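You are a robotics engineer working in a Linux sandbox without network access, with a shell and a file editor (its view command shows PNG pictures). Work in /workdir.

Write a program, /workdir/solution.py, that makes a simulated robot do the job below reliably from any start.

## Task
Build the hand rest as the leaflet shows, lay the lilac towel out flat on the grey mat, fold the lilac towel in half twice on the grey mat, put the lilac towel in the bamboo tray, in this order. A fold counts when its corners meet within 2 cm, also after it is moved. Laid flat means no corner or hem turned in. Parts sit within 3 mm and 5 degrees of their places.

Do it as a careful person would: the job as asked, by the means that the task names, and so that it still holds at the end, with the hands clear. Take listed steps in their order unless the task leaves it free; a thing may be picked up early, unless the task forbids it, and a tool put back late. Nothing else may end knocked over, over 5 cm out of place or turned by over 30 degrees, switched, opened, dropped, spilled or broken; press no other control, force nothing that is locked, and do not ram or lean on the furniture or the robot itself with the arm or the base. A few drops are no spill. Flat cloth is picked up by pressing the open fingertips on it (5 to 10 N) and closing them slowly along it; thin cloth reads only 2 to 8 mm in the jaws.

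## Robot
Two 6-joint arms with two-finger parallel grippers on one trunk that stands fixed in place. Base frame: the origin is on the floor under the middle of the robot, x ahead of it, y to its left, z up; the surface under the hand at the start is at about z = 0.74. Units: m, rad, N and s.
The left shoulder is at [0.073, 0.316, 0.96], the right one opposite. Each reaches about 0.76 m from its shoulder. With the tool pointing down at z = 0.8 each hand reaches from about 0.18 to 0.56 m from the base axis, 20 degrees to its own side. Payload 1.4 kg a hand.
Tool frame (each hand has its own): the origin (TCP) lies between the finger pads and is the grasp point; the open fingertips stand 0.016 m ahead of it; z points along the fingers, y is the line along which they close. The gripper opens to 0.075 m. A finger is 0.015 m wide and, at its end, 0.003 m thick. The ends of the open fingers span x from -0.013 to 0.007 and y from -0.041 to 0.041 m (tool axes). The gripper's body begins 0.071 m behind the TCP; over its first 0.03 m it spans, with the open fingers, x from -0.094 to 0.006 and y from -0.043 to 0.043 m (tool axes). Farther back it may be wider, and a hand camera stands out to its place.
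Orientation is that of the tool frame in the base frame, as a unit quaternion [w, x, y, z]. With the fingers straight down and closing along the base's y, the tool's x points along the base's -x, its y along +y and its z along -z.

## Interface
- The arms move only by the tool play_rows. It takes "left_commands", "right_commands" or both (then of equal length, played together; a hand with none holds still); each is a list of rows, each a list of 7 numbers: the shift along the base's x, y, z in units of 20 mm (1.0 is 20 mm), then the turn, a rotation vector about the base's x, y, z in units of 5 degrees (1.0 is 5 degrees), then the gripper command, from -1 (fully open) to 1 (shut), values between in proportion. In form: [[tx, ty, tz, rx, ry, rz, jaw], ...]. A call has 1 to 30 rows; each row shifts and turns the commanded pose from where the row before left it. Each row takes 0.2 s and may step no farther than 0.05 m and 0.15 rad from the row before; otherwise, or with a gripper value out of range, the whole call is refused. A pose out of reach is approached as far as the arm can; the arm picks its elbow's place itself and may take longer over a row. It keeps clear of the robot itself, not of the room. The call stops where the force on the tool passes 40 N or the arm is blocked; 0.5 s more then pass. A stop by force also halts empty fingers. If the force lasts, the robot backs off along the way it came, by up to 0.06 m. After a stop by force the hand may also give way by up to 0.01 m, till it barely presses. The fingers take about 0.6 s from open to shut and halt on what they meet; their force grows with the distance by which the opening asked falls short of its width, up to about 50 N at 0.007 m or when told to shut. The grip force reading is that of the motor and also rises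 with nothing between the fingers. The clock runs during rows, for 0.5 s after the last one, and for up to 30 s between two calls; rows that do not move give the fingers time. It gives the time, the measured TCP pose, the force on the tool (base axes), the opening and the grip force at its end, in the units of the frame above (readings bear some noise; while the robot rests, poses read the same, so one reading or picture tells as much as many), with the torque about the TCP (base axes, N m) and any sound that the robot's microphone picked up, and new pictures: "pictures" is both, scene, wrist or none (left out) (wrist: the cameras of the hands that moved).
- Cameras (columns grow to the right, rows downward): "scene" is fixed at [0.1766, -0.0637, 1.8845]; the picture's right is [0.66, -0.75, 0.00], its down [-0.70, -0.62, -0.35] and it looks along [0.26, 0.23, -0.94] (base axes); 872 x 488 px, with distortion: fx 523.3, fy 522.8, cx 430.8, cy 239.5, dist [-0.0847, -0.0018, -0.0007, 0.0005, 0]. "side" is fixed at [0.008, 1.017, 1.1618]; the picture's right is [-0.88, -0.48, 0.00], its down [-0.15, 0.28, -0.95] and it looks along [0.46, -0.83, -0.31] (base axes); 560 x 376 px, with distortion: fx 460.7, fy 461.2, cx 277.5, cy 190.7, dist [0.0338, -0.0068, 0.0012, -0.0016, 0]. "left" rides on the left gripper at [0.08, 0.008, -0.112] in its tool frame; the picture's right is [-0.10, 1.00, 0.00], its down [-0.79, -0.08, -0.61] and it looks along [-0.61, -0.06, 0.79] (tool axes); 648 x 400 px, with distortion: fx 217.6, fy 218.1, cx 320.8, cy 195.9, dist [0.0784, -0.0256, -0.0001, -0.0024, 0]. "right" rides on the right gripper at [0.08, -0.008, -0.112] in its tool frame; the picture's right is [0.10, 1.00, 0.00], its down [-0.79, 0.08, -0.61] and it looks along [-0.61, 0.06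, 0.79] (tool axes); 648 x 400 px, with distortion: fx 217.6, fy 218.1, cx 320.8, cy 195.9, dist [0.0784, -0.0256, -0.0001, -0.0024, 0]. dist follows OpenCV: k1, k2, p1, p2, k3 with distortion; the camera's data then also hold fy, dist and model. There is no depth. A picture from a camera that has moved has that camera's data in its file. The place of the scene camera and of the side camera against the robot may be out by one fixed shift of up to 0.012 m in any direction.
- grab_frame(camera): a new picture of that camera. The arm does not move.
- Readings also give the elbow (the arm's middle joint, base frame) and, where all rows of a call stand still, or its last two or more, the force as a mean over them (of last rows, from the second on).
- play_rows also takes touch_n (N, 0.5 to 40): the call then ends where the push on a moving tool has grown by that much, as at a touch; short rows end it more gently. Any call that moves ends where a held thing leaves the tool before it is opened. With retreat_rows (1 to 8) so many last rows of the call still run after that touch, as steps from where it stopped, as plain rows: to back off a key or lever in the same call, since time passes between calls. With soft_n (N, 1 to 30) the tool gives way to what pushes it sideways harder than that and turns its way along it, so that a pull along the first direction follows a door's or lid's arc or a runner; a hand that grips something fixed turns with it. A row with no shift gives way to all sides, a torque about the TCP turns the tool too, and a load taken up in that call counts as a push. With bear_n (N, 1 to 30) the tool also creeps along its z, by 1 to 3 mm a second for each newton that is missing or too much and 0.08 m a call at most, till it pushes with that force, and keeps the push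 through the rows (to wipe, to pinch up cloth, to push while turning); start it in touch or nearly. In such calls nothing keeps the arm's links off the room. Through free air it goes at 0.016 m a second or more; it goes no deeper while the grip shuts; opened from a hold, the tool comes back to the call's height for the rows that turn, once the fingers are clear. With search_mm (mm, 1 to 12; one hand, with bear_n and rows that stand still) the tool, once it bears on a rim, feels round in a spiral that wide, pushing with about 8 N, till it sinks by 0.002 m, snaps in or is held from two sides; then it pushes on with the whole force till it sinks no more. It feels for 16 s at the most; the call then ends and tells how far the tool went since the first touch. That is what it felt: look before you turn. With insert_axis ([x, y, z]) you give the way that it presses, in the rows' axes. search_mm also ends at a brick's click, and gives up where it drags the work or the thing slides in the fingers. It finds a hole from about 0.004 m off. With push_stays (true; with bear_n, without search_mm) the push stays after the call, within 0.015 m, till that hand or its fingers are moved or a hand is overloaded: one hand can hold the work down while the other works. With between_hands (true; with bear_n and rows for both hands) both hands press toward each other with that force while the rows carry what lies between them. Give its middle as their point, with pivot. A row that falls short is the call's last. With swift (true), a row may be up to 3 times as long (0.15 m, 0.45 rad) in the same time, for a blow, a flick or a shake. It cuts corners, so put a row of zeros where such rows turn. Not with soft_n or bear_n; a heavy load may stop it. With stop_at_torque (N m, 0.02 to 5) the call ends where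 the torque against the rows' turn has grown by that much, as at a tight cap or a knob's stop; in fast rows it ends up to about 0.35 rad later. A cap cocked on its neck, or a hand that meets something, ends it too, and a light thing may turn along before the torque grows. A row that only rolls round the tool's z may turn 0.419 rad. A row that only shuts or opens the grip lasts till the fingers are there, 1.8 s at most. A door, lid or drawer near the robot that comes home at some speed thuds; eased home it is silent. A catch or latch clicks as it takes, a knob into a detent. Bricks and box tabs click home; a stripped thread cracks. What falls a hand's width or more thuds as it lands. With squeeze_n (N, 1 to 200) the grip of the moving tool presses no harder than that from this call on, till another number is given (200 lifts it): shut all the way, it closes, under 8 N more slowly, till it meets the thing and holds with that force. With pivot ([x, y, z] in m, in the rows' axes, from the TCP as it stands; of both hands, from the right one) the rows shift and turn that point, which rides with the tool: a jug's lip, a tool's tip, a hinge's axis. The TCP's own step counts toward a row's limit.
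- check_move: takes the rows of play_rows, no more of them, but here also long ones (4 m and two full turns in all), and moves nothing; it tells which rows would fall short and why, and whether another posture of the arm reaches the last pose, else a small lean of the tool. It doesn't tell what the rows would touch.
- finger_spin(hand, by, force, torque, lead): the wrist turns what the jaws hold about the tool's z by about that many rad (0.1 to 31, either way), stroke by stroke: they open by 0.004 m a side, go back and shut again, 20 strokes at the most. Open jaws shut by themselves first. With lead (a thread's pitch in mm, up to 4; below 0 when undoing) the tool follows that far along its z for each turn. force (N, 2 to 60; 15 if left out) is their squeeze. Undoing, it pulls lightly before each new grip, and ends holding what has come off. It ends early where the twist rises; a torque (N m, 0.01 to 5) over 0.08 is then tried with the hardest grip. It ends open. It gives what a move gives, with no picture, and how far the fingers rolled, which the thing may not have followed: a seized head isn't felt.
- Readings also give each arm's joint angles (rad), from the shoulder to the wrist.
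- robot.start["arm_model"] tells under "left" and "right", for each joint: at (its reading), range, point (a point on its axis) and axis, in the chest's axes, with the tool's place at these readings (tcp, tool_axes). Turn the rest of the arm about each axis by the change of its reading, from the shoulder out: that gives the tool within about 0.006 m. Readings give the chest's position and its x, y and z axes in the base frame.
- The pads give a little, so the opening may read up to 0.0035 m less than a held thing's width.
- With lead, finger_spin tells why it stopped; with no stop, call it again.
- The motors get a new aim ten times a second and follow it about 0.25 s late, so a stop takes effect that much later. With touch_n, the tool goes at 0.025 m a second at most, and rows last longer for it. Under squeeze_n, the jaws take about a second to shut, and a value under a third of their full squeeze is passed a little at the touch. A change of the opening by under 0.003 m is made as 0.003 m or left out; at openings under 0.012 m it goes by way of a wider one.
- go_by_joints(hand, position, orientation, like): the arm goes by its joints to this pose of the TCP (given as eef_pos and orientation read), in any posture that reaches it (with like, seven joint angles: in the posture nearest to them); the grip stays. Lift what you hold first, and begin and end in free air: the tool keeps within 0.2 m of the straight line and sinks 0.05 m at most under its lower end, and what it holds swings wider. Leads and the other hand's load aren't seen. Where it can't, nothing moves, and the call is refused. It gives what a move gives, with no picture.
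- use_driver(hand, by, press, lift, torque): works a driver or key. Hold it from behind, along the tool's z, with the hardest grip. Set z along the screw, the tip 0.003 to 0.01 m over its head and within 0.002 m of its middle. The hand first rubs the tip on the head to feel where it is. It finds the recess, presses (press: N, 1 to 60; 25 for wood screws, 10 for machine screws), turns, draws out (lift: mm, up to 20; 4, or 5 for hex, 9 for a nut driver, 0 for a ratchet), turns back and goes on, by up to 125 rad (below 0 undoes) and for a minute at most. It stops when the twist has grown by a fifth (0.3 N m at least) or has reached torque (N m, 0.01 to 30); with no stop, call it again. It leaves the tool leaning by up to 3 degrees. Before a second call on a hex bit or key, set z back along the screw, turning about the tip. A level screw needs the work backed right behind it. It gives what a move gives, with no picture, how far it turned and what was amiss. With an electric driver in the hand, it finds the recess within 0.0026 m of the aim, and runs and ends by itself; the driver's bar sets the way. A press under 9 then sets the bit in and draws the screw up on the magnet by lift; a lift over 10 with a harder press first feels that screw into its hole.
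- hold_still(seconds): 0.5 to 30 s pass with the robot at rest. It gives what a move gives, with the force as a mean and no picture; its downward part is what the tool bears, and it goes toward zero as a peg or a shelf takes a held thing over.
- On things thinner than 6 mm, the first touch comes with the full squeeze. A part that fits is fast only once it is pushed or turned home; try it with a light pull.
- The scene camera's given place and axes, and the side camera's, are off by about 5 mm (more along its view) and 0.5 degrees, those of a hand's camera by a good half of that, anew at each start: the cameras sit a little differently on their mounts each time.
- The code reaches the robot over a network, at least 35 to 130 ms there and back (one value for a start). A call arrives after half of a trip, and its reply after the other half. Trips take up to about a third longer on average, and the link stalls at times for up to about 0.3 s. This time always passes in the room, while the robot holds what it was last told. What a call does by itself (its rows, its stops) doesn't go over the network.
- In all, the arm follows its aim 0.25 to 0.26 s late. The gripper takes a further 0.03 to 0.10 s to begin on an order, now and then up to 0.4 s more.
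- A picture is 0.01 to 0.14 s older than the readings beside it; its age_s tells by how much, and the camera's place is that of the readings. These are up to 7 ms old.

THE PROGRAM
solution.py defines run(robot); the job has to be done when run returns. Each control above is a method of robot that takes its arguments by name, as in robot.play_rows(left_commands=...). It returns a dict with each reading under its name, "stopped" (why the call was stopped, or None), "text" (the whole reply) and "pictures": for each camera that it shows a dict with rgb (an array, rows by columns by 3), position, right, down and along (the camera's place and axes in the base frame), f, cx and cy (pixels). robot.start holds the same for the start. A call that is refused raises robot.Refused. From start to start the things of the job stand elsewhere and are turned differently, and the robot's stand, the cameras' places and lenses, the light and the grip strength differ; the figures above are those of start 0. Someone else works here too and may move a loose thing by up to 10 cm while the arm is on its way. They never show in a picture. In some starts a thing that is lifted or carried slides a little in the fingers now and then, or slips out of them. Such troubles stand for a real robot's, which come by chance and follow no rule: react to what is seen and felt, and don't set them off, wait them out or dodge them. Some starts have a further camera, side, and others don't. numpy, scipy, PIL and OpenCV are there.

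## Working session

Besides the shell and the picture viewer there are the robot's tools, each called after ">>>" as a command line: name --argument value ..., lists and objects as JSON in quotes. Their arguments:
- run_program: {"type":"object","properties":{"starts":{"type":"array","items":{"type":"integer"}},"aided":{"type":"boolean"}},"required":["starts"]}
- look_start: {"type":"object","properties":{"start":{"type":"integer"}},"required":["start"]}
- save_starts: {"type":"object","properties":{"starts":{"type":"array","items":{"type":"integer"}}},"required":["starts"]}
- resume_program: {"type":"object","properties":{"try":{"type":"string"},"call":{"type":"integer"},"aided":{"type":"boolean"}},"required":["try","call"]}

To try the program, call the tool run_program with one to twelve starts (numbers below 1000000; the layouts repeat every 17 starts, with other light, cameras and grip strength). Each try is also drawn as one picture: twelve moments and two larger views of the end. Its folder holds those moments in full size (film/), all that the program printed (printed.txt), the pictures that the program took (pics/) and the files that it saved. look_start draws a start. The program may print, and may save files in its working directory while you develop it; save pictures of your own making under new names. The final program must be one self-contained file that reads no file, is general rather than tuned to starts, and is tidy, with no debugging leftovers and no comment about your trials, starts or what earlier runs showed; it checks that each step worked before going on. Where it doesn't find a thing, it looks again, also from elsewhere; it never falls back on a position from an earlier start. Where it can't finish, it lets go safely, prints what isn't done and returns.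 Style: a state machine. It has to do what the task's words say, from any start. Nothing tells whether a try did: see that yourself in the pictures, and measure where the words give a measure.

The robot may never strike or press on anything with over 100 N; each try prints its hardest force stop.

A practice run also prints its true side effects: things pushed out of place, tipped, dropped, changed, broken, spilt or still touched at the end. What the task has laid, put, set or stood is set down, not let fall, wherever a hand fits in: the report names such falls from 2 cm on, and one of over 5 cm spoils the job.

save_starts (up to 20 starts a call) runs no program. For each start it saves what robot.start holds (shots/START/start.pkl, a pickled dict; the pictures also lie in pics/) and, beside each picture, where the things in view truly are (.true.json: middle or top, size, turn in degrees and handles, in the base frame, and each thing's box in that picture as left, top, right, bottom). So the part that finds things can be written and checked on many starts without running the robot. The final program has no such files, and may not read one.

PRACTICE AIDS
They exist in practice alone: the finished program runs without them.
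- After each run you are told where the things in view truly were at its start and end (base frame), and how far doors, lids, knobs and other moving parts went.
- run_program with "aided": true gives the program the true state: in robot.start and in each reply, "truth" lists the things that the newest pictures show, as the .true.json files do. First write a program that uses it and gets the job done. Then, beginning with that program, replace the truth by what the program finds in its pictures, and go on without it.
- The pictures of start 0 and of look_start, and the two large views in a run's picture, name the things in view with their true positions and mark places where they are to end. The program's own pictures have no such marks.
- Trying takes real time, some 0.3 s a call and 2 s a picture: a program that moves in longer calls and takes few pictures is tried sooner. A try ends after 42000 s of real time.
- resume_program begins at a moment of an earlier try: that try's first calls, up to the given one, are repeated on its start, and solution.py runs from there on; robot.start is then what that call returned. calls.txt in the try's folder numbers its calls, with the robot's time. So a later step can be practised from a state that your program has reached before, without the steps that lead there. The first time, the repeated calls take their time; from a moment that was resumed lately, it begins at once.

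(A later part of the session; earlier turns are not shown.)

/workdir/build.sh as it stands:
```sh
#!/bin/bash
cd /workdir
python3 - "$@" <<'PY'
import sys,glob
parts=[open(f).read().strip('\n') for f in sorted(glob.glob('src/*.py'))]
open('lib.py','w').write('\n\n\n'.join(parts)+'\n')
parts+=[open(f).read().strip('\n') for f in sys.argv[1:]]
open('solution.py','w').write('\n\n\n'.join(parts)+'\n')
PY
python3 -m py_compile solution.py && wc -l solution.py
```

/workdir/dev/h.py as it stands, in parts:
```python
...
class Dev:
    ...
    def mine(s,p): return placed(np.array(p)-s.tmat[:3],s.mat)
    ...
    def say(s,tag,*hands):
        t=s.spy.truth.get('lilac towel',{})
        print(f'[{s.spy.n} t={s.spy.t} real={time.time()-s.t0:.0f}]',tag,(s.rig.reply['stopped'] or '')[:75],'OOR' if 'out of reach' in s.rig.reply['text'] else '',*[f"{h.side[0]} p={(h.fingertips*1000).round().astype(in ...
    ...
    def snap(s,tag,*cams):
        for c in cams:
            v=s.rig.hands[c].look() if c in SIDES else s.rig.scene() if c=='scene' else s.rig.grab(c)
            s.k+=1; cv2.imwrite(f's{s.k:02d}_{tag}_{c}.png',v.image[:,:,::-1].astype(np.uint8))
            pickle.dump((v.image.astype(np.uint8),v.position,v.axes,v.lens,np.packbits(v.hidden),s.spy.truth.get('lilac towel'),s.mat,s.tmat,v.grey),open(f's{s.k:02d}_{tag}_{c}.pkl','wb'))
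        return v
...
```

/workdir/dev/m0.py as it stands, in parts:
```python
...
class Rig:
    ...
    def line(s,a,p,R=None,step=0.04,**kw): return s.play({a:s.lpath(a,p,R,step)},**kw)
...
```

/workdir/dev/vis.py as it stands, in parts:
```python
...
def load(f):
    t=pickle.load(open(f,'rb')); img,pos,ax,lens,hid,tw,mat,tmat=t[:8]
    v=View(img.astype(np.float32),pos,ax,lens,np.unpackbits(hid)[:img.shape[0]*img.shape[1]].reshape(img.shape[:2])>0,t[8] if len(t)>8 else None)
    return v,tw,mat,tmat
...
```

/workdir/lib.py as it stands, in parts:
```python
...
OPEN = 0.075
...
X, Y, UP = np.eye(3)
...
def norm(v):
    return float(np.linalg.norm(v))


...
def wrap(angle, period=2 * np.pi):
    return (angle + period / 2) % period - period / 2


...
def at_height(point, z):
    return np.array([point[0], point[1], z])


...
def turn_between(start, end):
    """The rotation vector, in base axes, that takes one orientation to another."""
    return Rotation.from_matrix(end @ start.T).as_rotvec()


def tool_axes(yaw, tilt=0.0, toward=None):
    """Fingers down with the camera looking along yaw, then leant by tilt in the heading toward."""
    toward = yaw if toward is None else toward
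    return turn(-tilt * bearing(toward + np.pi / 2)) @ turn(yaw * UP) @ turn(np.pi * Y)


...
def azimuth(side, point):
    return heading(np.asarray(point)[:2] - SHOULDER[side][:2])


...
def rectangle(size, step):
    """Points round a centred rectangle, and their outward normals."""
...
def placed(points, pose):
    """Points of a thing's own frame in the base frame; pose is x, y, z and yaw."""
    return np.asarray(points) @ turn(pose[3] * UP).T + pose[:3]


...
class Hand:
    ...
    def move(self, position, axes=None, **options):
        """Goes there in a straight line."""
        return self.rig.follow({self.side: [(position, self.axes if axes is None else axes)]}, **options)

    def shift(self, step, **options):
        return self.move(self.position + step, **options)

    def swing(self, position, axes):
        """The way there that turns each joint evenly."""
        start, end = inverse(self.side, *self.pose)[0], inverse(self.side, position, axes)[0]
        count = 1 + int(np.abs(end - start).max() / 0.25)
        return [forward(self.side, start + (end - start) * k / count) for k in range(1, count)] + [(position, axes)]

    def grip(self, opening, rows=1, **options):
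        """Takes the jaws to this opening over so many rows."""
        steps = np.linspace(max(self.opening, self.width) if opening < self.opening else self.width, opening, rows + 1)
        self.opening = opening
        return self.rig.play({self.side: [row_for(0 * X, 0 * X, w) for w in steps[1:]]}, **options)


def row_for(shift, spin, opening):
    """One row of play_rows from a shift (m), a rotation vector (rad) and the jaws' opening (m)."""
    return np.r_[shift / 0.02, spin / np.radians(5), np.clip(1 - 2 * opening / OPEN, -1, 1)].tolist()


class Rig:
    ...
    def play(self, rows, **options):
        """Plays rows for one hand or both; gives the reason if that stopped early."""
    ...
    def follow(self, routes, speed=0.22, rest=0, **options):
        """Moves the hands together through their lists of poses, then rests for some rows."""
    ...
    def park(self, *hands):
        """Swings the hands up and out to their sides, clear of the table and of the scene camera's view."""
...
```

```bash
cd /workdir && cat src/60_towel.py dev/h.py dev/t.py dev/e4.py dev/e5.py
```

```text
# ---------------------------------------------------------------------------------------------
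# Handling the towel
# ---------------------------------------------------------------------------------------------

Pinch = collections.namedtuple("Pinch", "hand point inward width yaw tilt")

PINCH_DEPTHS = (0.024, 0.030, 0.036)
PRESS = 7.0


def tip_pose(point, axes):
    """The tool pose that has the fingertips at the point."""
    return point - TIP * axes[:, 2], axes


def holds_cloth(hand):
    return hand.opening == 0.0 and hand.width > 0.001


def plan_pinch(hand, corner, depth=PINCH_DEPTHS[0], others=(), near_yaw=None):
    """The best way to stand one finger so deep inside the corner and the other just outside; None if none."""
    point, width = at_height(corner.tip + depth * corner.inward, MAT_Z), depth + 0.008
    radial, best = azimuth(hand.side, point), (np.inf, None)
    for yaw in radial + np.arange(-1.9, 1.91, 0.05):
        askew = wrap(yaw - heading(corner.inward) - np.pi / 2, np.pi)
        if abs(askew) > 0.6 or (near_yaw is not None and abs(wrap(yaw - near_yaw)) > 0.9):
            continue
        inward = turn(askew * UP) @ corner.inward
        middle = point - inward * width / 2
        tilt = hand.least_tilt([middle + TIP * UP, middle + 0.065 * UP], yaw, most=0.65, toward=yaw)
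        if tilt is not None:
            camera = middle - 0.11 * bearing(yaw)
            cost = tilt + 1.5 * abs(askew) + 0.05 * abs(yaw - radial)
            cost += sum(5 * max(0.0, 0.22 - norm((camera - other)[:2])) for other in others)
            best = min(best, (cost, Pinch(hand, point, inward, width, yaw, tilt)), key=lambda b: b[0])
    return best[1]


def pinch_up(rig, pinches, thick=0.002):
    """Presses the inner fingertip on cloth this thick and slides the outer one slowly up to it along the table."""
    def pose(pinch, opening, height=0.0):
        lean = turn(np.arcsin(min(0.55, thick / (opening + 0.003))) * np.cross(pinch.inward, UP))
        return tip_pose(pinch.point + height * UP - lean @ pinch.inward * opening / 2,
                        lean @ tool_axes(pinch.yaw, pinch.tilt))

    for pinch in pinches:
        pinch.hand.opening = pinch.width
    if rig.follow({p.hand.side: [pose(p, p.width, 0.045), pose(p, p.width, 0.018 + 2 * thick)] for p in pinches}):
        raise Trouble("a hand did not get down to the towel")
    for pinch in pinches:
        pinch.hand.move(*pose(pinch, pinch.width, -0.012), touch_n=4)
    rig.play({p.hand.side: [row_for(0 * X, 0 * X, p.width)] * 2 for p in pinches}, bear_n=PRESS)
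    rows, least = {}, 0.005 + 0.6 * thick
    for pinch in pinches:
        openings = least + (pinch.width - least) * np.linspace(1, 0, 11) ** 1.4
        poses = [pinch.hand.read_for(*pose(pinch, opening)) for opening in openings]
        rows[pinch.hand.side] = [row_for(after[0] - before[0], turn_between(before[1], after[1]), opening)
                                 for before, after, opening in zip(poses, poses[1:], openings[1:])]
        pinch.hand.opening = 0.0
    rig.play(rows, bear_n=PRESS)
    rig.play({p.hand.side: [row_for(0 * X, 0 * X, 0.0)] * 2 for p in pinches})


def let_go(rig, outward, sweep=0.018):
    """Opens the outer fingers and draws the hands up and away along their outward directions."""
    rows = {}
    for hand, away in outward.items():
        rows[hand.side] = [row_for(0.004 * away, 0 * X, w) for w in (0.012, 0.02, 0.028)]
        hand.opening = 0.028
    rig.play(rows)
    points = {}
    for hand, away in outward.items():
        points[hand] = hand.fingertips + [sweep * away + rise * UP for rise in (0.004, 0.04, 0.09)]
    carry(rig, points, {hand: tool_yaw(hand.axes) for hand in outward}, speed=0.12)


def close_look(hand, corner):
    """The corner as the hand's own camera sees it from above, or None if it isn't there."""
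    outline = Outline.find(hand.look(), Chart.around(corner.tip, 0.075, 0.001))
    found = [c for c in (outline.corners(0.035) if outline else [])
             if norm(c.tip - corner.tip) < 0.03 and c.inward @ corner.inward > 0.5]
    return max(found, key=lambda c: c.score * np.exp(-norm(c.tip - corner.tip) / 0.02), default=None)


def take_corners(rig, corners):
    """Pinches each hand's corner by its tip, a little deeper each time that it misses; gives the pinches."""
    corners, pinches = dict(corners), {}

    def plan(hand, depth):
        others = [corner.tip for other, corner in corners.items() if other is not hand]
        pinches[hand] = plan_pinch(hand, corners[hand], depth, others, pinches[hand].yaw if hand in pinches else None)
        if pinches[hand] is None:
            raise Trouble("a corner of the towel is out of reach")
        hand.opening = pinches[hand].width
        return pinches[hand]

    for depth in PINCH_DEPTHS:
        free = [hand for hand in corners if not holds_cloth(hand)]
        routes = {}
        for pinch in [plan(hand, depth) for hand in free]:
            routes[pinch.hand.side] = pinch.hand.swing(*pinch.hand.route([pinch.point + 0.1 * UP], pinch.yaw)[0])
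        if rig.follow(routes):
            raise Trouble("the hands cannot stand over the towel's corners")
        for hand in free:
            corners[hand] = close_look(hand, corners[hand])
            if corners[hand] is None:
                raise Trouble("a corner of the towel is not where it was")
        pinch_up(rig, [plan(hand, depth) for hand in free])
        rig.follow({hand.side: [(hand.position + 0.015 * UP, hand.axes)] for hand in free}, speed=0.05)
        rig.note("pinched")
        if all(holds_cloth(hand) for hand in corners):
            return [pinches[hand] for hand in corners]
    raise Trouble("a corner of the towel would not be pinched")


def carry(rig, points, yaws, speed=0.15):
    """Moves the fingertips of each hand through its points, with the tool's yaws given there."""
    routes = {}
    for hand in points:
        poses = hand.route(np.asarray(points[hand]) + TIP * UP, yaws[hand])
        routes[hand.side] = [tip_pose(point - TIP * UP, axes) for point, axes in poses]
    return rig.follow(routes, speed=speed)


def within_roll(hand, points, yaws):
    """The yaws, kept to what the wrist can do at these points."""
    radial = np.array([azimuth(hand.side, point) for point in points])
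    return np.clip(yaws, radial - 1.8, radial + 1.8)


def drag_corner(rig, hand, corner, goal):
    """Pulls a corner of the towel across the table, so that the rest trails behind it and opens."""
    pinch, = take_corners(rig, {hand: corner})
    start = hand.fingertips
    steps = np.linspace(0, 1, 9)[:, None]
    points = np.vstack([start + steps * (goal - start) + (0.03 + 0.04 * np.sin(np.pi * steps)) * UP, goal + 0.006 * UP])
    swing = wrap(heading(start - goal) - heading(pinch.inward))
    yaws = within_roll(hand, points, pinch.yaw + swing * np.minimum(1, np.linspace(0, 2, len(points))))
    carry(rig, {hand: points}, {hand: yaws})
    let_go(rig, {hand: turn((yaws[-1] - pinch.yaw) * UP) @ -pinch.inward})


def hem_yaws(pinch, hem, goal_hem, goal_inward):
    """The yaw that has the pinched corner lying untwisted when its hem and inside point the new ways."""
    tab = bearing(pinch.yaw) * np.sign(bearing(pinch.yaw) @ hem)
    goal_tab = np.cross(UP, goal_inward) * np.sign(np.cross(UP, goal_inward) @ goal_hem)
    return (pinch.yaw + wrap(heading(goal_hem) - heading(hem))
            + wrap(heading(goal_tab) - heading(goal_hem)) - wrap(heading(tab) - heading(hem)))


def hang_and_lay(rig, corners, middle):
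    """Lifts the towel by two corners till it hangs free, and lays it down toward the robot round the middle."""
    pinches = take_corners(rig, corners)
    left, right = rig.left.fingertips, rig.right.fingertips
    start = np.r_[(left + right) / 2 + 0.04 * UP, heading(left - right), norm(left - right)]
    span, near = TOWEL - 0.028, middle[0] - TOWEL / 2 + 0.014
    top = np.array([near + TOWEL + 0.06, middle[1], MAT_Z + TOWEL + 0.025, np.pi / 2, span])
    low = np.array([near + 0.03, middle[1], MAT_Z + 0.03, np.pi / 2, span])
    rise = start + np.linspace(0, 1, 8)[:, None] * (top - start)
    rise[:, 2] = start[2] + (top[2] - start[2]) * np.sin(np.linspace(0, np.pi / 2, 8))
    way = np.vstack([rise, np.linspace(top, low, 9)[1:], low - [0.03, 0, 0.025, 0, 0]])
    points, yaws, outward = {}, {}, {}
    for pinch in pinches:
        hand, sign = pinch.hand, SIGN[pinch.hand.side]
        points[hand] = np.array([step[:3] + sign * step[4] / 2 * bearing(step[3]) for step in way])
        outward[hand] = unit(sign * Y - X)
        last = hem_yaws(pinch, sign * unit(right - left), -sign * Y, -outward[hand])
        hanging = last + sign * np.pi / 4
        yaws[hand] = np.r_[np.linspace(pinch.yaw, hanging, 8), np.linspace(hanging, last, 9)]
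        yaws[hand] = within_roll(hand, points[hand], sign * np.minimum(sign * yaws[hand], max(0.7, sign * pinch.yaw)))
    carry(rig, {h: points[h][:8] for h in points}, {h: yaws[h][:8] for h in points}, speed=0.18)
    rig.note("hang")
    carry(rig, {h: points[h][8:] for h in points}, {h: yaws[h][8:] for h in points})
    rig.note("laid")
    let_go(rig, outward)


def fold_over(rig, pinches, targets, rise=0.11, short=0.014):
    """Carries each pinched corner in an arch onto its target."""
    steps = np.linspace(0, 1, 12)
    points, yaws, outward = {}, {}, {}
    for pinch in pinches:
        hand, target = pinch.hand, targets[pinch.hand]
        start, end = hand.fingertips, at_height(target.tip + 0.014 * target.inward, MAT_Z + 0.012)
        end -= short * unit(at_height(end - start, 0.0))
        points[hand] = (start + (0.5 - 0.5 * np.cos(np.pi * steps[:, None])) * (end - start)
                        + rise * np.sin(np.pi * steps[:, None]) * UP)[1:]
        hem = np.cross(UP, unit(end - start))
        hem *= np.sign(hem @ pinch.inward + 1e-9)
        yaws[hand] = within_roll(hand, points[hand], np.linspace(pinch.yaw, hem_yaws(pinch, hem, hem, target.inward), 11))
        outward[hand] = -target.inward
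    carry(rig, points, yaws, speed=0.12)
    rig.note("folded")
    let_go(rig, outward)
import os, pickle, time
np.set_printoptions(precision=3, suppress=True, linewidth=200)
START=int(os.getcwd().split('start')[-1].split('_')[0]) if 'start' in os.getcwd() else -1
class Spy:
    """counts calls, keeps truth"""
    def __init__(s,robot): s.r=robot; s.start=robot.start; s.Refused=robot.Refused; s.n=0; s.truth={}; s.note(robot.start); s.t=0
    def note(s,rep):
        for t in rep.get('truth') or []:
            if t['name']!='gold post': s.truth[t['name']]=t
        ps=[t for t in rep.get('truth') or [] if t['name']=='gold post']
        s.truth['posts']=ps
        s.t=rep.get('time',getattr(s,'t',0))
    def __getattr__(s,k):
        def f(**kw):
            rep=getattr(s.r,k)(**kw); s.n+=1; s.note(rep)
            open('texts.txt','a').write(f"--- {s.n} {k} { {a:(len(b) if a.endswith('commands') else b) for a,b in kw.items()} }\n{rep.get('text','')[:1500]}\n")
            if 'out of reach' in rep.get('text',''): print('   !!',s.n,[l[:170] for l in rep['text'].split('\n') if 'out of reach' in l])
            return rep
        return f
class Dev:
    def __init__(s,robot,park=True):
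        s.spy=Spy(robot); s.rig=rig=Rig(s.spy); s.t0=time.time(); s.k=0; rig.note=s.note
        for h in rig.hands.values():
            if h.width<0.07: h.opening=0.0 if h.width<0.02 else h.width
        f=f'/workdir/my/cal_{START}.pkl'
        if os.path.exists(f):
            s.mat,rig.scene_change,c,s.tmat,rig.greys=pickle.load(open(f,'rb'))
            for a in SIDES: rig.hands[a].errors,rig.hands[a].mount=c[a]
            if park: rig.park()
            return
        s.tmat=np.r_[s.spy.truth['grey mat']['top'],0]
        rig.park(); v=rig.scene(); s.mat,rig.scene_change=find_mat(v); rig.greys['scene']=mat_colour([v.nudged(rig.scene_change)],s.mat)
        for h in rig.hands.values():
            sg=SIGN[h.side]; shots=[]
            for dx,dy,dz,yaw,tilt in MAT_VIEWS:
                p=s.mat[:3]+[dx,sg*dy,dz]; yw=azimuth(h.side,p)+sg*yaw; tl=h.least_tilt(p,yw,tilt,0.75)
                if tl is None: continue
                R=tool_axes(yw,tl,azimuth(h.side,p))
                rig.follow({h.side:h.swing(p,R)}); shots.append((rig.grab(h.side),rig.reply))
            rig.park(h); h.mount,s1=fit_mount(h.side,shots); h.errors,s2=fit_arm(h,shots,s.mat); rig.greys[h.side]=mat_colour([h.corrected(*x) for x in shots],s.mat)
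        pickle.dump((s.mat,rig.scene_change,{a:(rig.hands[a].errors,rig.hands[a].mount) for a in SIDES},s.tmat,rig.greys),open(f,'wb'))
    def mine(s,p): return placed(np.array(p)-s.tmat[:3],s.mat)
    def corners(s): return s.mine(s.spy.truth['lilac towel']['own_corners'])
    def say(s,tag,*hands):
        t=s.spy.truth.get('lilac towel',{})
        print(f'[{s.spy.n} t={s.spy.t} real={time.time()-s.t0:.0f}]',tag,(s.rig.reply['stopped'] or '')[:75],'OOR' if 'out of reach' in s.rig.reply['text'] else '',*[f"{h.side[0]} p={(h.fingertips*1000).round().astype(int)} w={h.width*1000:.1f} f={h.force.round().astype(int)}" for h in hands])
    def towel(s,tag=''):
        t=s.spy.truth['lilac towel']; c=s.corners()
        print('   towel',tag,'open',t['lies_open'],'top',t['top_z'],(c*1000).round().astype(int).tolist(),'sides',(np.linalg.norm(c-np.roll(c,-1,0),axis=1)*1000).round())
    def snap(s,tag,*cams):
        for c in cams:
            v=s.rig.hands[c].look() if c in SIDES else s.rig.scene() if c=='scene' else s.rig.grab(c)
            s.k+=1; cv2.imwrite(f's{s.k:02d}_{tag}_{c}.png',v.image[:,:,::-1].astype(np.uint8))
            pickle.dump((v.image.astype(np.uint8),v.position,v.axes,v.lens,np.packbits(v.hidden),s.spy.truth.get('lilac towel'),s.mat,s.tmat,v.grey),open(f's{s.k:02d}_{tag}_{c}.pkl','wb'))
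        return v
    def note(s,tag):
        hs=[h for h in s.rig.hands.values() if h.opening==0]
        s.snap(tag,*[h.side for h in hs]); s.say(tag,*hs)
    def survey(s,tag):
        s.rig.park(); v=s.snap(tag,'scene'); o=Outline.find(v,Chart(s.mat[:2]+[-0.3,-0.65],s.mat[:2]+[0.3,0.3],0.002)); s.towel(f'{tag} area {o.area/TOWEL**2:.2f}'); return o
def variant():
    n=0
    while True:
        try: os.mkdir(f'/workdir/my/var/{n}'); return n
        except FileExistsError: n+=1
def four(o):
    cs=sorted(o.corners(),key=lambda c:-c.score)[:4]
    return {k:max(cs,key=lambda c:(c.tip-o.middle)@v) for k,v in dict(fl=X+Y,fr=X-Y,nl=Y-X,nr=-X-Y).items()}
def gaps(d):
    c=d.corners(); print('   flat gaps',[[int(1000*norm((a-b)[:2])) for b in c[i+1:]] for i,a in enumerate(c[:3])])
def top(d,o,tag):
    rig=d.rig; h=rig.right; p=o.middle+[0.03,0.0,0.13]; h.opening=OPEN; rig.follow({'right':h.swing(*h.route([p],azimuth('right',p))[0])}); d.snap(tag,'right'); rig.park()
def fold1(d,skew=0.0):
    rig=d.rig; c=four(d.survey('flat'))
    fold_over(rig,take_corners(rig,{rig.left:c['fl'],rig.right:c['fr']}),{h:c[k]._replace(tip=c[k].tip-skew*Y) for h,k in ((rig.left,'nl'),(rig.right,'nr'))})
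    o=d.survey('f1'); gaps(d); print('CALL',d.spy.n); return o
def fold2_one(d,o,frac=0.5,rise=0.09,depth=0.03,lean=0.005,high=0.025,sweep=0.018,short=0.025):
    rig=d.rig; c=four(o); h=rig.left
    a=c['nl'].tip+frac*(c['fl'].tip-c['nl'].tip); b=c['nr'].tip+frac*(c['fr'].tip-c['nr'].tip); u=unit(b-a)
    p=plan_pinch(h,Corner(a,u,0,0,0),depth); h.opening=p.width
    rig.follow({'left':h.swing(*h.route([p.point+0.1*UP],p.yaw)[0])}); pinch_up(rig,[p],lean); rig.note('pinch2')
    start=h.fingertips; end=at_height(b-short*u,MAT_Z+high); st=np.linspace(0,1,12)[:,None]
    pts=(start+(0.5-0.5*np.cos(np.pi*st))*(end-start)+rise*np.sin(np.pi*st)*UP)[1:]
    h.shift(0.02*UP); carry(rig,{h:pts[1:6]},{h:p.yaw},0.12); d.snap('mid','left'); carry(rig,{h:pts[6:]},{h:p.yaw},0.12); rig.note('f2'); let_go(rig,{h:u},sweep)
    o=d.survey('f2'); gaps(d); print('CALL',d.spy.n); top(d,o,'f2')
def best_pair(d,o):
    cs=[c for c in o.corners() if c.score>0.15]; best=(0,None)
    for a,b in itertools.permutations(cs,2):
        L=o.between(a,b)
        if not(0.2<L<0.33) or norm(a.tip-b.tip)<0.16: continue
        l,r=(a,b) if a.tip[1]>b.tip[1] else (b,a)
        sc=a.score*b.score/(1+((L-TOWEL)/0.04)**2)
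        if sc>best[0] and all(plan_pinch(h,c.tip+0.02*c.inward,c.inward) for h,c in ((d.rig.left,l),(d.rig.right,r))): best=(sc,{d.rig.left:l,d.rig.right:r})
    print('pair',round(best[0],2),[(c.tip[:2].round(3),round(c.score,2)) for c in (best[1] or {}).values()])
    return best[1]
def run(robot):
    d=Dev(robot,park=False); rig=d.rig; h=rig.right
    o=d.survey('0'); c=max(o.corners(),key=lambda c:c.score)
    goal=d.mat[:3]+[-0.01,0.09,0]
    while h.least_tilt(goal+0.05*UP,azimuth('right',goal),most=0.55) is None: goal+=[-0.003,-0.006,0]
    drag_corner(rig,h,c,goal)
    middle=d.mat[:3]+[-0.035,np.clip(-d.mat[1],-0.025,0.025),0]
    for k in range(2):
        o=d.survey('d')
        if o.area>0.97*TOWEL**2: return
        hang_and_lay(rig,best_pair(d,o),middle)
    d.survey('end')
def run(robot):
    d=Dev(robot,park=False); rig=d.rig; v=variant(); print('variant',v); o=d.survey('f1')
    if v==0: fold2_one(d,o,depth=0.03,high=0.02,sweep=0.01,short=0.035)
    if v==1: fold2_one(d,o,depth=0.021,high=0.02,sweep=0.01,short=0.028)
```

View /workdir/start0/pics/000_scene.png

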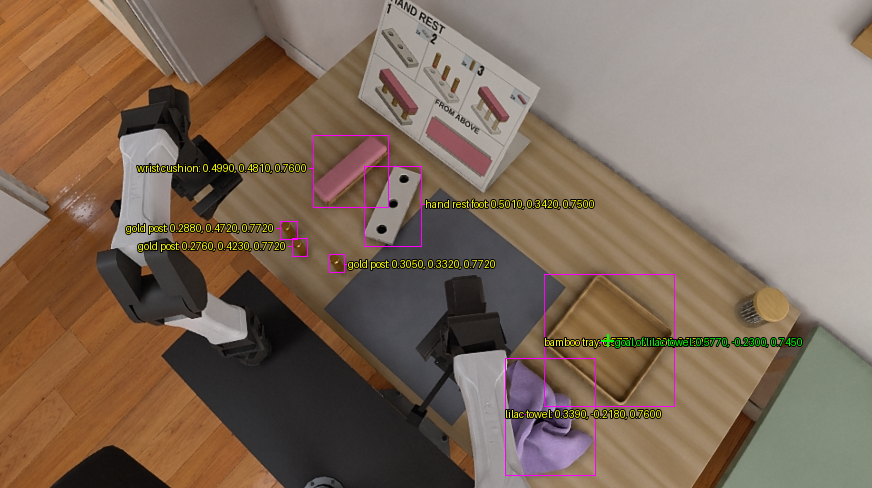

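```bash
cd /workdir && ls shots/0 shots/0/pics runs | head -80; python3 - <<'E'
import json,glob
for k in range(17):
    T={}
    posts=[]
    for f in sorted(glob.glob(f'shots/{k}/pics/*.true.json')):
        d=json.load(open(f))
        d=d if isinstance(d,list) else d.get('things',d)
        if k==0 and 'scene' in f: print(json.dumps(d)[:3500])
        break
E
cat dev/crop.py dev/zoom.py dev/sheet.py
```

```text
runs:
002_start0
003_start12
003_start4
003_start7
004_start0
004_start1
004_start10
004_start11
004_start15
004_start16
004_start2
004_start3
004_start5
004_start6
004_start8
004_start9
005_start12
005_start4
005_start7
006_start3
006_start4
006_start7
007_start12
007_start3
007_start4
007_start7
008_start12
009_start12
009_start3
009_start4
009_start7
009_start9
010_start7
011_start7
012_start7
013_start7
014_start7
015_start7
016_start7
017_start7
018_start7
019_start7
020_start7

shots/0:
pics
start.pkl

shots/0/pics:
000_left.json
000_left.png
000_left.true.json
000_right.json
000_right.png
000_right.true.json
000_scene.json
000_scene.png
000_scene.true.json
000_side.json
000_side.png
000_side.true.json
import sys,glob,cv2,numpy as np,os,pickle
sys.path.insert(0,'/workdir')
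from lib import *
# usage: crop.py cols size files(pkl or png)... ; scene pkl -> top view round the mat, others -> picture
cols=int(sys.argv[1]); W=int(sys.argv[2]); ims=[]
for f in sys.argv[3:]:
    f=f[:-4]
    im=cv2.imread(f+'.png')
    if f.endswith('scene') and os.path.exists(f+'.pkl'):
        img,pos,ax,lens,hid,tw,mat,tmat=pickle.load(open(f+'.pkl','rb'))[:8]
        ch=Chart.around(mat[:2]+[0.03,-0.12],0.34,0.68/W); d,_=ch.drawn(View(img.astype(np.float32),pos,ax,lens),0.745)
        im=np.ascontiguousarray(d[:,:,::-1].astype(np.uint8).transpose(1,0,2)[::-1,::-1])
    elif f.endswith(('left','right')): im=np.ascontiguousarray(im[::-1,::-1][:,124:524])
    k=min(W/im.shape[1],W/im.shape[0]); im=cv2.resize(im,None,fx=k,fy=k,interpolation=cv2.INTER_AREA)
    g=np.log(0.45)/np.log(im.mean()/255); im=(255*(im/255)**min(g,1)).astype(np.uint8)
    o=np.zeros((W,W,3),np.uint8); o[:im.shape[0],:im.shape[1]]=im[:W,:W]
    cv2.putText(o,f.split('/')[-2].split('_')[-1][5:]+' '+os.path.basename(f),(3,14),0,0.45,(0,255,0),1); ims.append(o)
while len(ims)%cols: ims.append(np.zeros((W,W,3),np.uint8))
cv2.imwrite('/workdir/my/a.png',np.vstack([np.hstack(ims[i:i+cols]) for i in range(0,len(ims),cols)]))
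import sys,cv2,numpy as np,os
# usage: zoom.py cols size half files...  wrist pictures round the fingertips, upright
cols=int(sys.argv[1]); W=int(sys.argv[2]); H=int(sys.argv[3]); ims=[]
for f in sys.argv[4:]:
    im=cv2.imread(f); cx,cy=324,178
    im=np.ascontiguousarray(im[max(cy-H,0):cy+H,cx-H:cx+H][::-1,::-1]); im=cv2.resize(im,(W,W),interpolation=cv2.INTER_CUBIC)
    g=np.log(0.45)/np.log(im.mean()/255); im=(255*(im/255)**min(g,1)).astype(np.uint8)
    cv2.putText(im,f.split('/')[-2].split('_')[0]+' '+os.path.basename(f)[:-4],(3,14),0,0.45,(0,255,0),1); ims.append(im)
while len(ims)%cols: ims.append(np.zeros((W,W,3),np.uint8))
cv2.imwrite('/workdir/my/a.png',np.vstack([np.hstack(ims[i:i+cols]) for i in range(0,len(ims),cols)]))
import sys,glob,cv2,numpy as np,os
# usage: sheet.py cols width files...
cols=int(sys.argv[1]); W=int(sys.argv[2]); fs=sys.argv[3:]; H=W*400//648
ims=[]
for f in fs:
    im=cv2.imread(f); k=min(W/im.shape[1],H/im.shape[0]); im=cv2.resize(im,None,fx=k,fy=k,interpolation=cv2.INTER_AREA)
    g=np.log(0.45)/np.log(im.mean()/255); im=(255*(im/255)**min(g,1)).astype(np.uint8)
    o=np.zeros((H,W,3),np.uint8); o[:im.shape[0],:im.shape[1]]=im[:H,:W]
    cv2.putText(o,f.split('/')[-2].split('_')[-1][5:]+' '+os.path.basename(f)[:-4],(3,14),0,0.5,(0,255,0),1); ims.append(o)
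while len(ims)%cols: ims.append(np.zeros((H,W,3),np.uint8))
cv2.imwrite('/workdir/my/a.png',np.vstack([np.hstack(ims[i:i+cols]) for i in range(0,len(ims),cols)]))
```

```bash
cd /workdir && python3 - <<'E'
import json,glob
print(open('shots/0/pics/000_scene.true.json').read()[:4000].replace('\n','').replace('  ',''))
E
```

```text
{"time_s": 0.0, "things": [{"name": "hand rest foot", "centre": [0.501, 0.342, 0.75], "size": [0.19, 0.07, 0.018], "yaw": -159.0, "tilt": 1, "foot_top_z": [0.74, 0.76], "box": [364, 166, 421, 246]}, {"name": "wrist cushion", "centre": [0.499, 0.481, 0.76], "size": [0.204, 0.056, 0.04], "yaw": -3.0, "tilt": 0, "foot_top_z": [0.74, 0.779], "box": [313, 135, 388, 207]}, {"name": "gold post", "centre": [0.276, 0.423, 0.772], "size": [0.022, 0.022, 0.065], "yaw": 84.0, "tilt": 0, "foot_top_z": [0.74, 0.805], "box": [292, 238, 307, 256]}, {"name": "gold post", "centre": [0.305, 0.332, 0.772], "size": [0.022, 0.022, 0.065], "yaw": -16.0, "tilt": 0, "foot_top_z": [0.74, 0.805], "box": [329, 254, 344, 272]}, {"name": "gold post", "centre": [0.288, 0.472, 0.772], "size": [0.022, 0.022, 0.065], "yaw": -135.0, "tilt": 0, "foot_top_z": [0.74, 0.805], "box": [280, 221, 297, 239]}, {"name": "lilac towel", "centre": [0.339, -0.218, 0.76], "corners": [[0.407, -0.107, 0.76], [0.221, -0.157, 0.749], [0.264, -0.291, 0.743], [0.385, -0.331, 0.743]], "top_z": 0.797, "own_corners": [[0.403, -0.126, 0.743], [0.368, -0.259, 0.743], [0.385, -0.331, 0.743], [0.221, -0.157, 0.749]], "lies_open": 0.36, "box": [505, 358, 595, 475]}, {"name": "grey mat", "top": [0.412, 0.1, 0.741], "size": [0.38, 0.4], "yaw": -90.0}, {"name": "tray", "top": [0.577, -0.23, 0.745], "size": [0.2, 0.2], "yaw": -90.0}, {"name": "bamboo tray", "centre": [0.577, -0.23, 0.752], "size": [0.21, 0.21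, 0.024], "yaw": -90.0, "tilt": 0, "foot_top_z": [0.74, 0.764], "box": [544, 274, 674, 406]}]}
```

```bash
cd /workdir && python3 - <<'E'
import json,glob,numpy as np
for k in range(17):
    T={};posts=[]
    for f in sorted(glob.glob(f'shots/{k}/pics/*.true.json')):
        d=json.load(open(f))
        d=d if isinstance(d,list) else d.get('things',d)
        for t in d:
            if t['name']=='gold post':
                p=np.array(t.get('middle',t.get('top')))
                if not any(np.linalg.norm(p-q)<0.005 for q in posts): posts.append(p)
            else: T[t['name']]=t
    def s(n):
        t=T.get(n)
        if not t: return n+' ?'
        p=t.get('middle',t.get('top'))
        return f"{n.split()[-1]} ({p[0]*1000:.0f},{p[1]*1000:.0f}) {t.get('turn',t.get('turn_deg'))}"
    print(k,s('grey mat'),s('hand rest foot'),s('wrist cushion'),[(round(p[0]*1000),round(p[1]*1000)) for p in posts], s('lilac towel'))
E
```

```text
Traceback (most recent call last):
  File "<stdin>", line 10, in <module>
  File "<stdin>", line 10, in <genexpr>
TypeError: unsupported operand type(s) for -: 'NoneType' and 'NoneType'
```

```bash
cd /workdir && cat > dev/truth.py <<'E'
import json,glob,numpy as np
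def truth(k):
    T={};posts=[]
    for f in sorted(glob.glob(f'/workdir/shots/{k}/pics/*.true.json')):
        for t in json.load(open(f))['things']:
            if t['name']=='gold post':
                p=np.array(t['centre'])
                if not any(np.linalg.norm(p-q)<0.005 for q in posts): posts.append(p)
            else: T[t['name']]=t
    T['posts']=posts
    return T
if __name__=='__main__':
  for k in range(17):
    T=truth(k)
    def s(n):
        t=T.get(n)
        if not t: return n+' ?'
        p=t.get('centre',t.get('top'))
        return f"{n.split()[-1]} ({p[0]*1000:.0f},{p[1]*1000:.0f}) {t.get('yaw','')}"
    print(k,s('grey mat'),s('hand rest foot'),s('wrist cushion'),[(round(p[0]*1000),round(p[1]*1000)) for p in T['posts']], s('lilac towel'))
E
python3 dev/truth.py
python3 - <<'E'
import sys; sys.path.insert(0,'/workdir/dev')
from truth import truth
import cv2,numpy as np
ims=[]
for k in range(17):
    T=truth(k); im=np.full((330,330,3),255,np.uint8)
    P=lambda p:(int(330-(p[1]+0.1)*400),int(330-(p[0]-0.0)*400))
    def rect(t,col,key='centre'):
        a=np.radians(t['yaw']);R=np.array([[np.cos(a),-np.sin(a)],[np.sin(a),np.cos(a)]])
        pts=[P(np.array(t[key][:2])+R@(np.array(t['size'][:2])/2*s)) for s in ([1,1],[1,-1],[-1,-1],[-1,1])]
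        cv2.polylines(im,[np.array(pts)],True,col,2)
    rect(T['grey mat'],(128,128,128),'top')
    if 'hand rest foot' in T: rect(T['hand rest foot'],(0,0,0))
    if 'wrist cushion' in T: rect(T['wrist cushion'],(150,80,255))
    for p in T['posts']: cv2.circle(im,P(p),4,(0,150,200),-1)
    cv2.circle(im,P((0.06,0.3)),int(0.48*400),(0,200,0),1); cv2.circle(im,P((0.06,0.3)),4,(0,200,0),-1)
    m=T['grey mat']['top']; cv2.line(im,P((m[0]-0.215,-1)),P((m[0]-0.215,1)),(200,100,0),1)
    cv2.putText(im,str(k),(5,20),0,0.7,(0,0,255),2); cv2.rectangle(im,(0,0),(329,329),(0,0,0),1); ims.append(im)
ims.append(ims[0]*0)
cv2.imwrite('/workdir/my/a.png',np.vstack([np.hstack(ims[i:i+6]) for i in range(0,18,6)]))
E
```

```text
0 mat (412,100) -90.0 foot (501,342) -159.0 cushion (499,481) -3.0 [(276, 423), (305, 332), (288, 472)] towel (339,-218) 
1 mat (512,50) -90.0 foot (505,261) -171.0 cushion (525,435) 7.0 [(376, 370), (597, 348), (320, 334)] towel (421,-288) 
2 mat (512,-50) -90.0 foot (381,238) 84.0 cushion (630,198) 3.0 [(485, 310), (636, 278), (346, 414)] towel (430,-365) 
3 mat (512,100) -90.0 foot (641,435) 78.0 cushion (494,513) 64.0 [(383, 397), (342, 414), (388, 564)] towel (442,-239) 
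4 mat (412,0) -90.0 foot (438,254) 3.0 cushion (497,426) 62.0 [(285, 263), (320, 411), (262, 480)] towel (353,-375) 
5 mat (462,0) -90.0 foot (508,223) -34.0 cushion (545,417) 38.0 [(297, 236), (324, 344), (380, 306)] towel (369,-290) 
6 mat (462,50) -90.0 foot (553,252) 123.0 cushion (565,485) 18.0 [(395, 343), (336, 367), (376, 445)] towel (381,-246) 
7 mat (462,0) -90.0 foot (443,247) -165.0 cushion (509,427) 13.0 [(282, 334), (312, 422), (301, 253)] towel (416,-357) 
8 mat (462,-50) -90.0 foot (546,151) -97.0 cushion (565,325) 173.0 [(353, 402), (610, 404), (430, 191)] towel (386,-367) 
9 mat (412,0) -90.0 foot (358,209) -142.0 cushion (518,466) -54.0 [(486, 254), (331, 426), (549, 217)] towel (331,-374) 
10 mat (412,-50) -90.0 foot (406,179) -71.0 cushion (452,402) 105.0 [(280, 196), (315, 314), (269, 285)] towel (335,-423) 
11 mat (462,0) -90.0 foot (565,281) -134.0 cushion (539,493) -172.0 [(302, 440), (278, 315), (349, 235)] towel (400,-357) 
12 mat (462,50) -90.0 foot (419,344) 5.0 cushion (409,523) 23.0 [(406, 256), (286, 349), (505, 264)] towel (383,-278) 
13 mat (462,-50) -90.0 foot (543,184) 22.0 cushion (484,371) 153.0 [(354, 191), (307, 284), (328, 425)] towel (406,-406) 
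14 mat (462,-50) -90.0 foot (499,163) 104.0 cushion (564,401) -101.0 [(398, 257), (321, 201), (359, 355)] towel (418,-344) 
15 mat (512,150) -90.0 foot (577,367) 45.0 cushion (411,507) 1.0 [(421, 426), (339, 568), (347, 389)] towel (451,-230) 
16 mat (462,150) -90.0 foot (550,405) -6.0 cushion (522,624) -84.0 [(317, 486), (415, 543), (361, 430)] towel (385,-184) 
```

View /workdir/my/a.png

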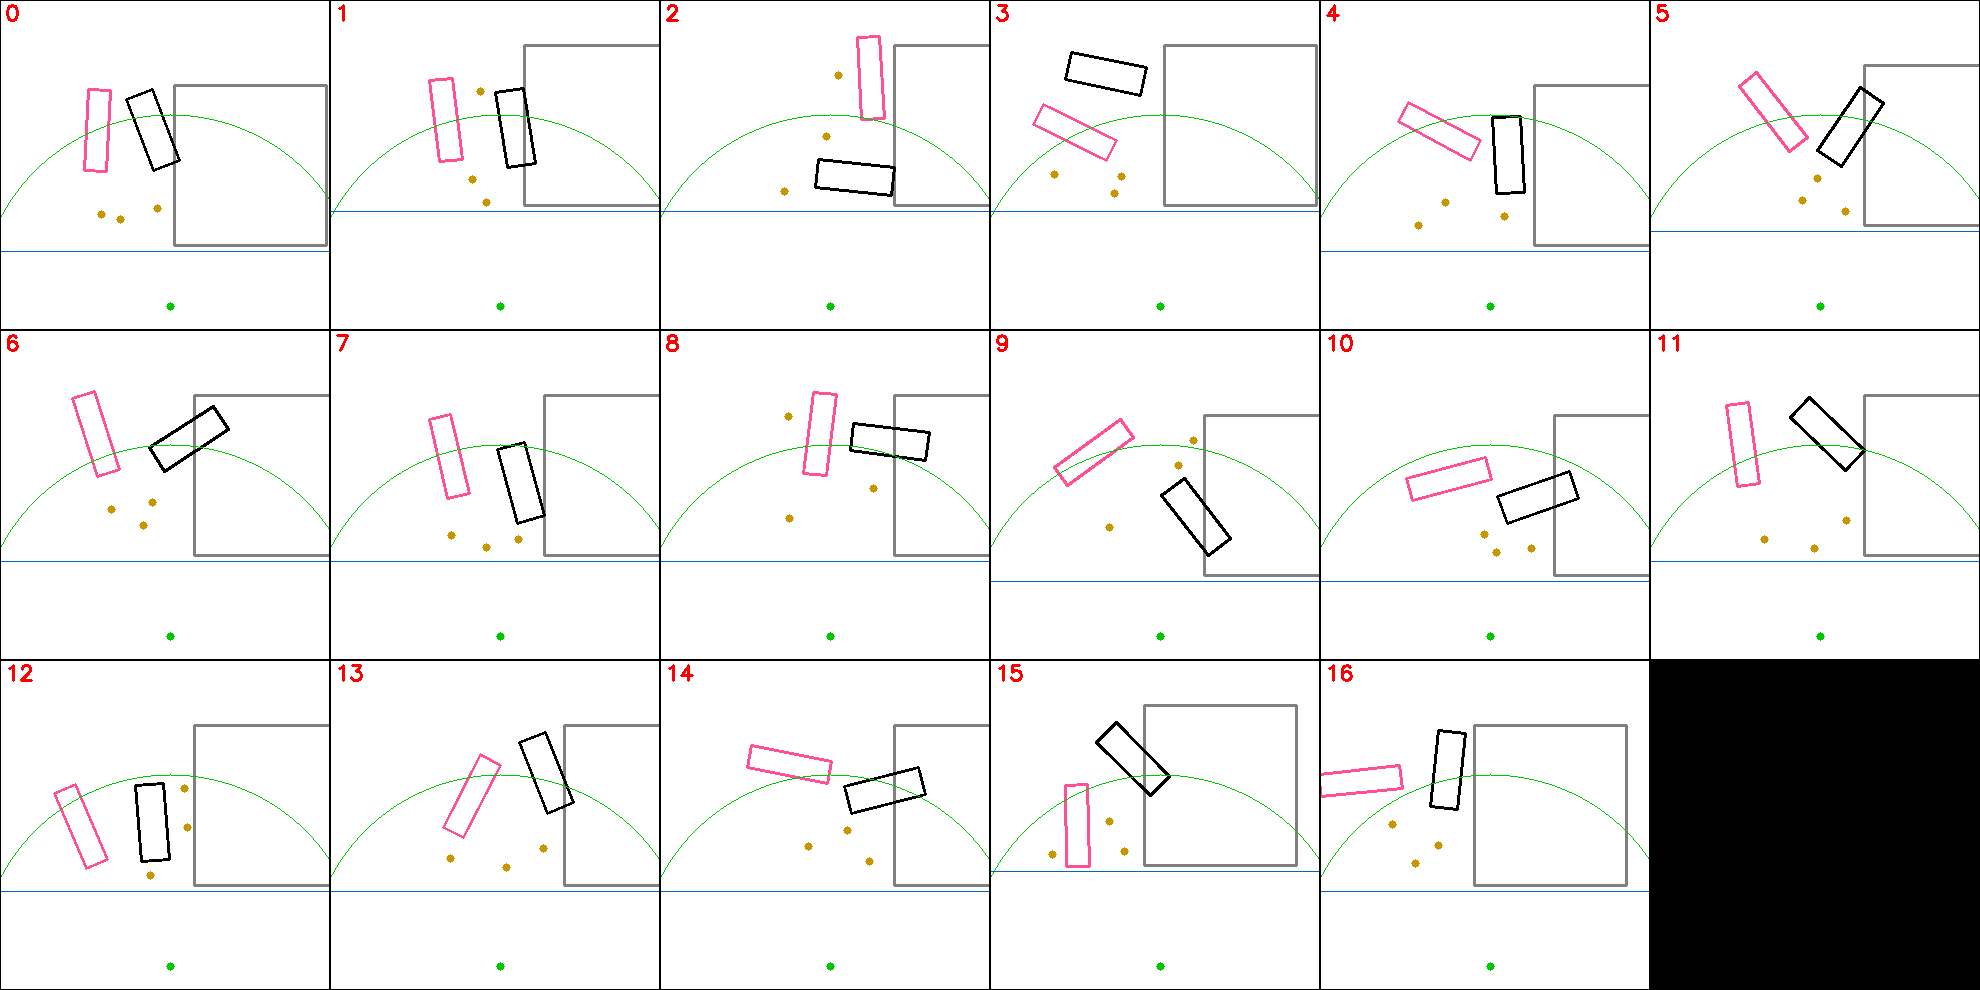

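```bash
cd /workdir
cat > dev/p.py <<'E'
def tpose(d,name):
    t=d.spy.truth[name]; return np.r_[d.mine(t['centre']),np.radians(t['yaw'])+d.mat[3]]
def tposts(d): return [d.mine(t['centre']) for t in d.spy.truth['posts']]
def settle(h,p,R,tries=4,tol=0.0005,log=True):
    es=[]
    for k in range(tries):
        r=h.move(p,R); e=h.position-p; es.append((e*1000).round(1).tolist()+[round(np.degrees(norm(turn_between(h.axes,R))),1)])
        if norm(e)<tol or r: break
    if log: print('   settle',es)
def parts(d,tag=''):
    T=d.spy.truth
    print('   ',tag,[(n[-7:],T[n]['centre'],T[n]['yaw'],T[n]['tilt']) for n in ('hand rest foot','wrist cushion') if n in T],[(t['centre'],t['tilt']) for t in T['posts']])
E
sed -i "s/s.spy.truth.get('lilac towel'),s.mat,s.tmat,v.grey)/s.spy.truth.get('lilac towel'),s.mat,s.tmat,v.grey,dict(s.spy.truth))/" dev/h.py
cat > dev/a1.py <<'E'
def run(robot):
    d=Dev(robot); rig=d.rig; h=rig.left; d.snap('0','scene'); posts=tposts(d); foot=tpose(d,'hand rest foot'); cu=tpose(d,'wrist cushion')
    foot[3]=wrap(foot[3],np.pi); cu[3]=wrap(cu[3],np.pi)
    rig.follow({'left':h.swing(at_height(foot,0.86),tool_axes(foot[3]))}); d.snap('foot','left')
    for post,off in zip(posts,(0.065,0,-0.065)):
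        yaw=azimuth('left',post); R=tool_axes(yaw); h.opening=0.05
        h.move(at_height(post,0.86),R); d.snap('post','left')
        settle(h,at_height(post,0.83),R); settle(h,at_height(post,0.795),R); d.snap('atpost','left')
        h.grip(0.0); d.say('gripped',h); h.shift(0.06*UP); d.snap('held','left'); d.say('held',h); parts(d)
        hole=placed([off,0,0],foot); R=tool_axes(foot[3])
        h.move(at_height(hole,0.86),R); settle(h,at_height(hole,0.795+0.018+0.008),R); d.snap('over','left'); d.say('over',h); parts(d)
        r=h.shift(-0.024*UP,touch_n=4); d.say('touch',h)
        r=rig.play({'left':[row_for(0*X,0*X,0)]*3},bear_n=12,search_mm=5,insert_axis=[0,0,-1]); d.say('search',h); print(rig.reply['text'][:600]); d.snap('in','left'); parts(d)
        h.grip(0.05); h.shift(0.06*UP); d.snap('done','left'); parts(d)
    h.opening=OPEN; R=tool_axes(cu[3],0.1); h.move(at_height(h.position,0.88)); h.move(at_height(cu,0.87),R); d.snap('cush','left'); print('CALL',d.spy.n)
    rig.park(); d.snap('1','scene'); parts(d)
E
./build.sh dev/h.py dev/p.py dev/a1.py
```

```text
1038 solution.py
```

>>> run_program --starts '[7]' --aided true

```text
start 7: the program ran to its end; ended at 125 s after 84 calls; force stops 0; side effects: none; picture: runs/021_start7/film.png
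truly, at the start (base frame, m): hand rest foot middle [0.443, 0.247, 0.749], turned -165.0 degrees; wrist cushion middle [0.509, 0.427, 0.76], turned 13.0 degrees; gold post middle [0.282, 0.334, 0.772], turned 173.0 degrees; gold post middle [0.312, 0.422, 0.772], turned 31.0 degrees; gold post middle [0.301, 0.253, 0.772], turned -93.0 degrees; lilac towel middle [0.416, -0.357, 0.761], its own corners [[0.507, -0.294, 0.743], [0.453, -0.402, 0.743], [0.451, -0.466, 0.748], [0.314, -0.263, 0.75]], 32% lying open; grey mat top [0.462, 0.0, 0.741], turned -90.0 degrees; tray top [0.627, -0.33, 0.745], turned -90.0 degrees
truly, at the end (base frame, m): hand rest foot middle [0.443, 0.247, 0.749], turned -165.0 degrees; wrist cushion middle [0.509, 0.427, 0.76], turned 13.0 degrees; gold post middle [0.364, 0.337, 0.751], turned -80.0 degrees; gold post middle [0.442, 0.248, 0.78], turned 21.0 degrees; gold post middle [0.332, 0.198, 0.761], turned 32.0 degrees; lilac towel middle [0.416, -0.357, 0.761], its own corners [[0.507, -0.294, 0.743], [0.453, -0.402, 0.743], [0.451, -0.466, 0.748], [0.314, -0.263, 0.75]], 32% lying open; grey mat top [0.462, 0.0, 0.741], turned -90.0 degrees; tray top [0.627, -0.33, 0.745], turned -90.0 degrees
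49], -165.0, 0), ('cushion', [0.509, 0.427, 0.76], 13.0, 0)] [([0.364, 0.337, 0.751], 90), ([0.442, 0.248, 0.78], 0), ([0.301, 0.253, 0.772], 0)]
   settle [[-0.4, 0.1, 1.6, np.float64(0.3)], [-0.1, 0.7, -0.7, np.float64(0.2)], [-0.1, 0.2, -0.3, np.float64(0.4)]]
   settle [[1.1, -0.1, 0.7, np.float64(0.3)], [-1.6, 0.5, -1.1, np.float64(0.3)], [-0.4, -0.3, -0.3, np.float64(0.2)], [0.6, -0.3, 0.1, np.float64(0.1)]]
[65 t=91.3 real=117] gripped   l p=[312 253 779] w=21.0 f=[0 0 0]
[67 t=92.3 real=120] held   l p=[311 253 838] w=21.0 f=[ 0  0 -1]
     [('st foot', [0.443, 0.247, 0.749], -165.0, 0), ('cushion', [0.509, 0.427, 0.76], 13.0, 0)] [([0.364, 0.337, 0.751], 90), ([0.442, 0.248, 0.78], 0), ([0.302, 0.251, 0.83], 1)]
   settle [[-0.6, 0.5, 1.3, np.float64(0.1)], [-0.4, 0.3, 0.0, np.float64(0.3)], [-0.9, -0.3, -0.7, np.float64(0.3)], [1.3, -0.4, -0.4, np.float64(0.2)]]
[73 t=97.2 real=128] over   l p=[391 229 805] w=21.0 f=[-1  1  0]
     [('st foot', [0.443, 0.247, 0.749], -165.0, 0), ('cushion', [0.509, 0.427, 0.76], 13.0, 0)] [([0.364, 0.337, 0.751], 90), ([0.442, 0.248, 0.78], 0), ([0.382, 0.229, 0.797], 1)]
[74 t=98.8 real=129] touch stopped in row 1 (left hand): the force on the tool changed by as much as w  l p=[390 229 799] w=21.0 f=[-1  0 -1]
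[75 t=116.0 real=156] search   l p=[393 231 798] w=21.0 f=[0 0 8]
time: 116.0
left_eef_pos: [0.3817, 0.2296, 0.8143]
left_orientation: [-0.014, -0.143, 0.99, -0.009]
left_force: [-2.4, 0.4, 8.1]
left_mean force: [0.06, 0.28, 8.12]
left_moment: [0.01, 0.02, -0.04]
left_width: 0.021
left_finger_force: 52.4
left_joint angles: [0.148, 0.552, 0.0, 1.81, 0.803, 1.546, 0.436]
left_elbow: [0.2169, 0.2771, 1.185]
right_eef_pos: [0.1205, -0.5863, 0.9811]
right_orientation: [0.021, 0.616, 0.787, -0.01]
right_force: [-0.8, 0.1, -0.3]
right_mean force: [-0.1, 0.36, -0.22]
right_moment: [-0.03, -0.02, 0.01]
right_width: 0.075
right_finger_force: 0.0
right_joint angles: [-
     [('st foot', [0.443, 0.247, 0.749], -165.0, 0), ('cushion', [0.509, 0.427, 0.76], 13.0, 0)] [([0.364, 0.337, 0.751], 90), ([0.442, 0.248, 0.78], 0), ([0.382, 0.231, 0.791], 2)]
     [('st foot', [0.443, 0.247, 0.749], -165.0, 0), ('cushion', [0.509, 0.427, 0.76], 13.0, 0)] [([0.364, 0.337, 0.751], 90), ([0.442, 0.248, 0.78], 0), ([0.332, 0.198, 0.761], 110)]
CALL 82
     [('st foot', [0.443, 0.247, 0.749], -165.0, 0), ('cushion', [0.509, 0.427, 0.76], 13.0, 0)] [([0.364, 0.337, 0.751], 90), ([0.442, 0.248, 0.78], 0), ([0.332, 0.198, 0.761], 110)]
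```

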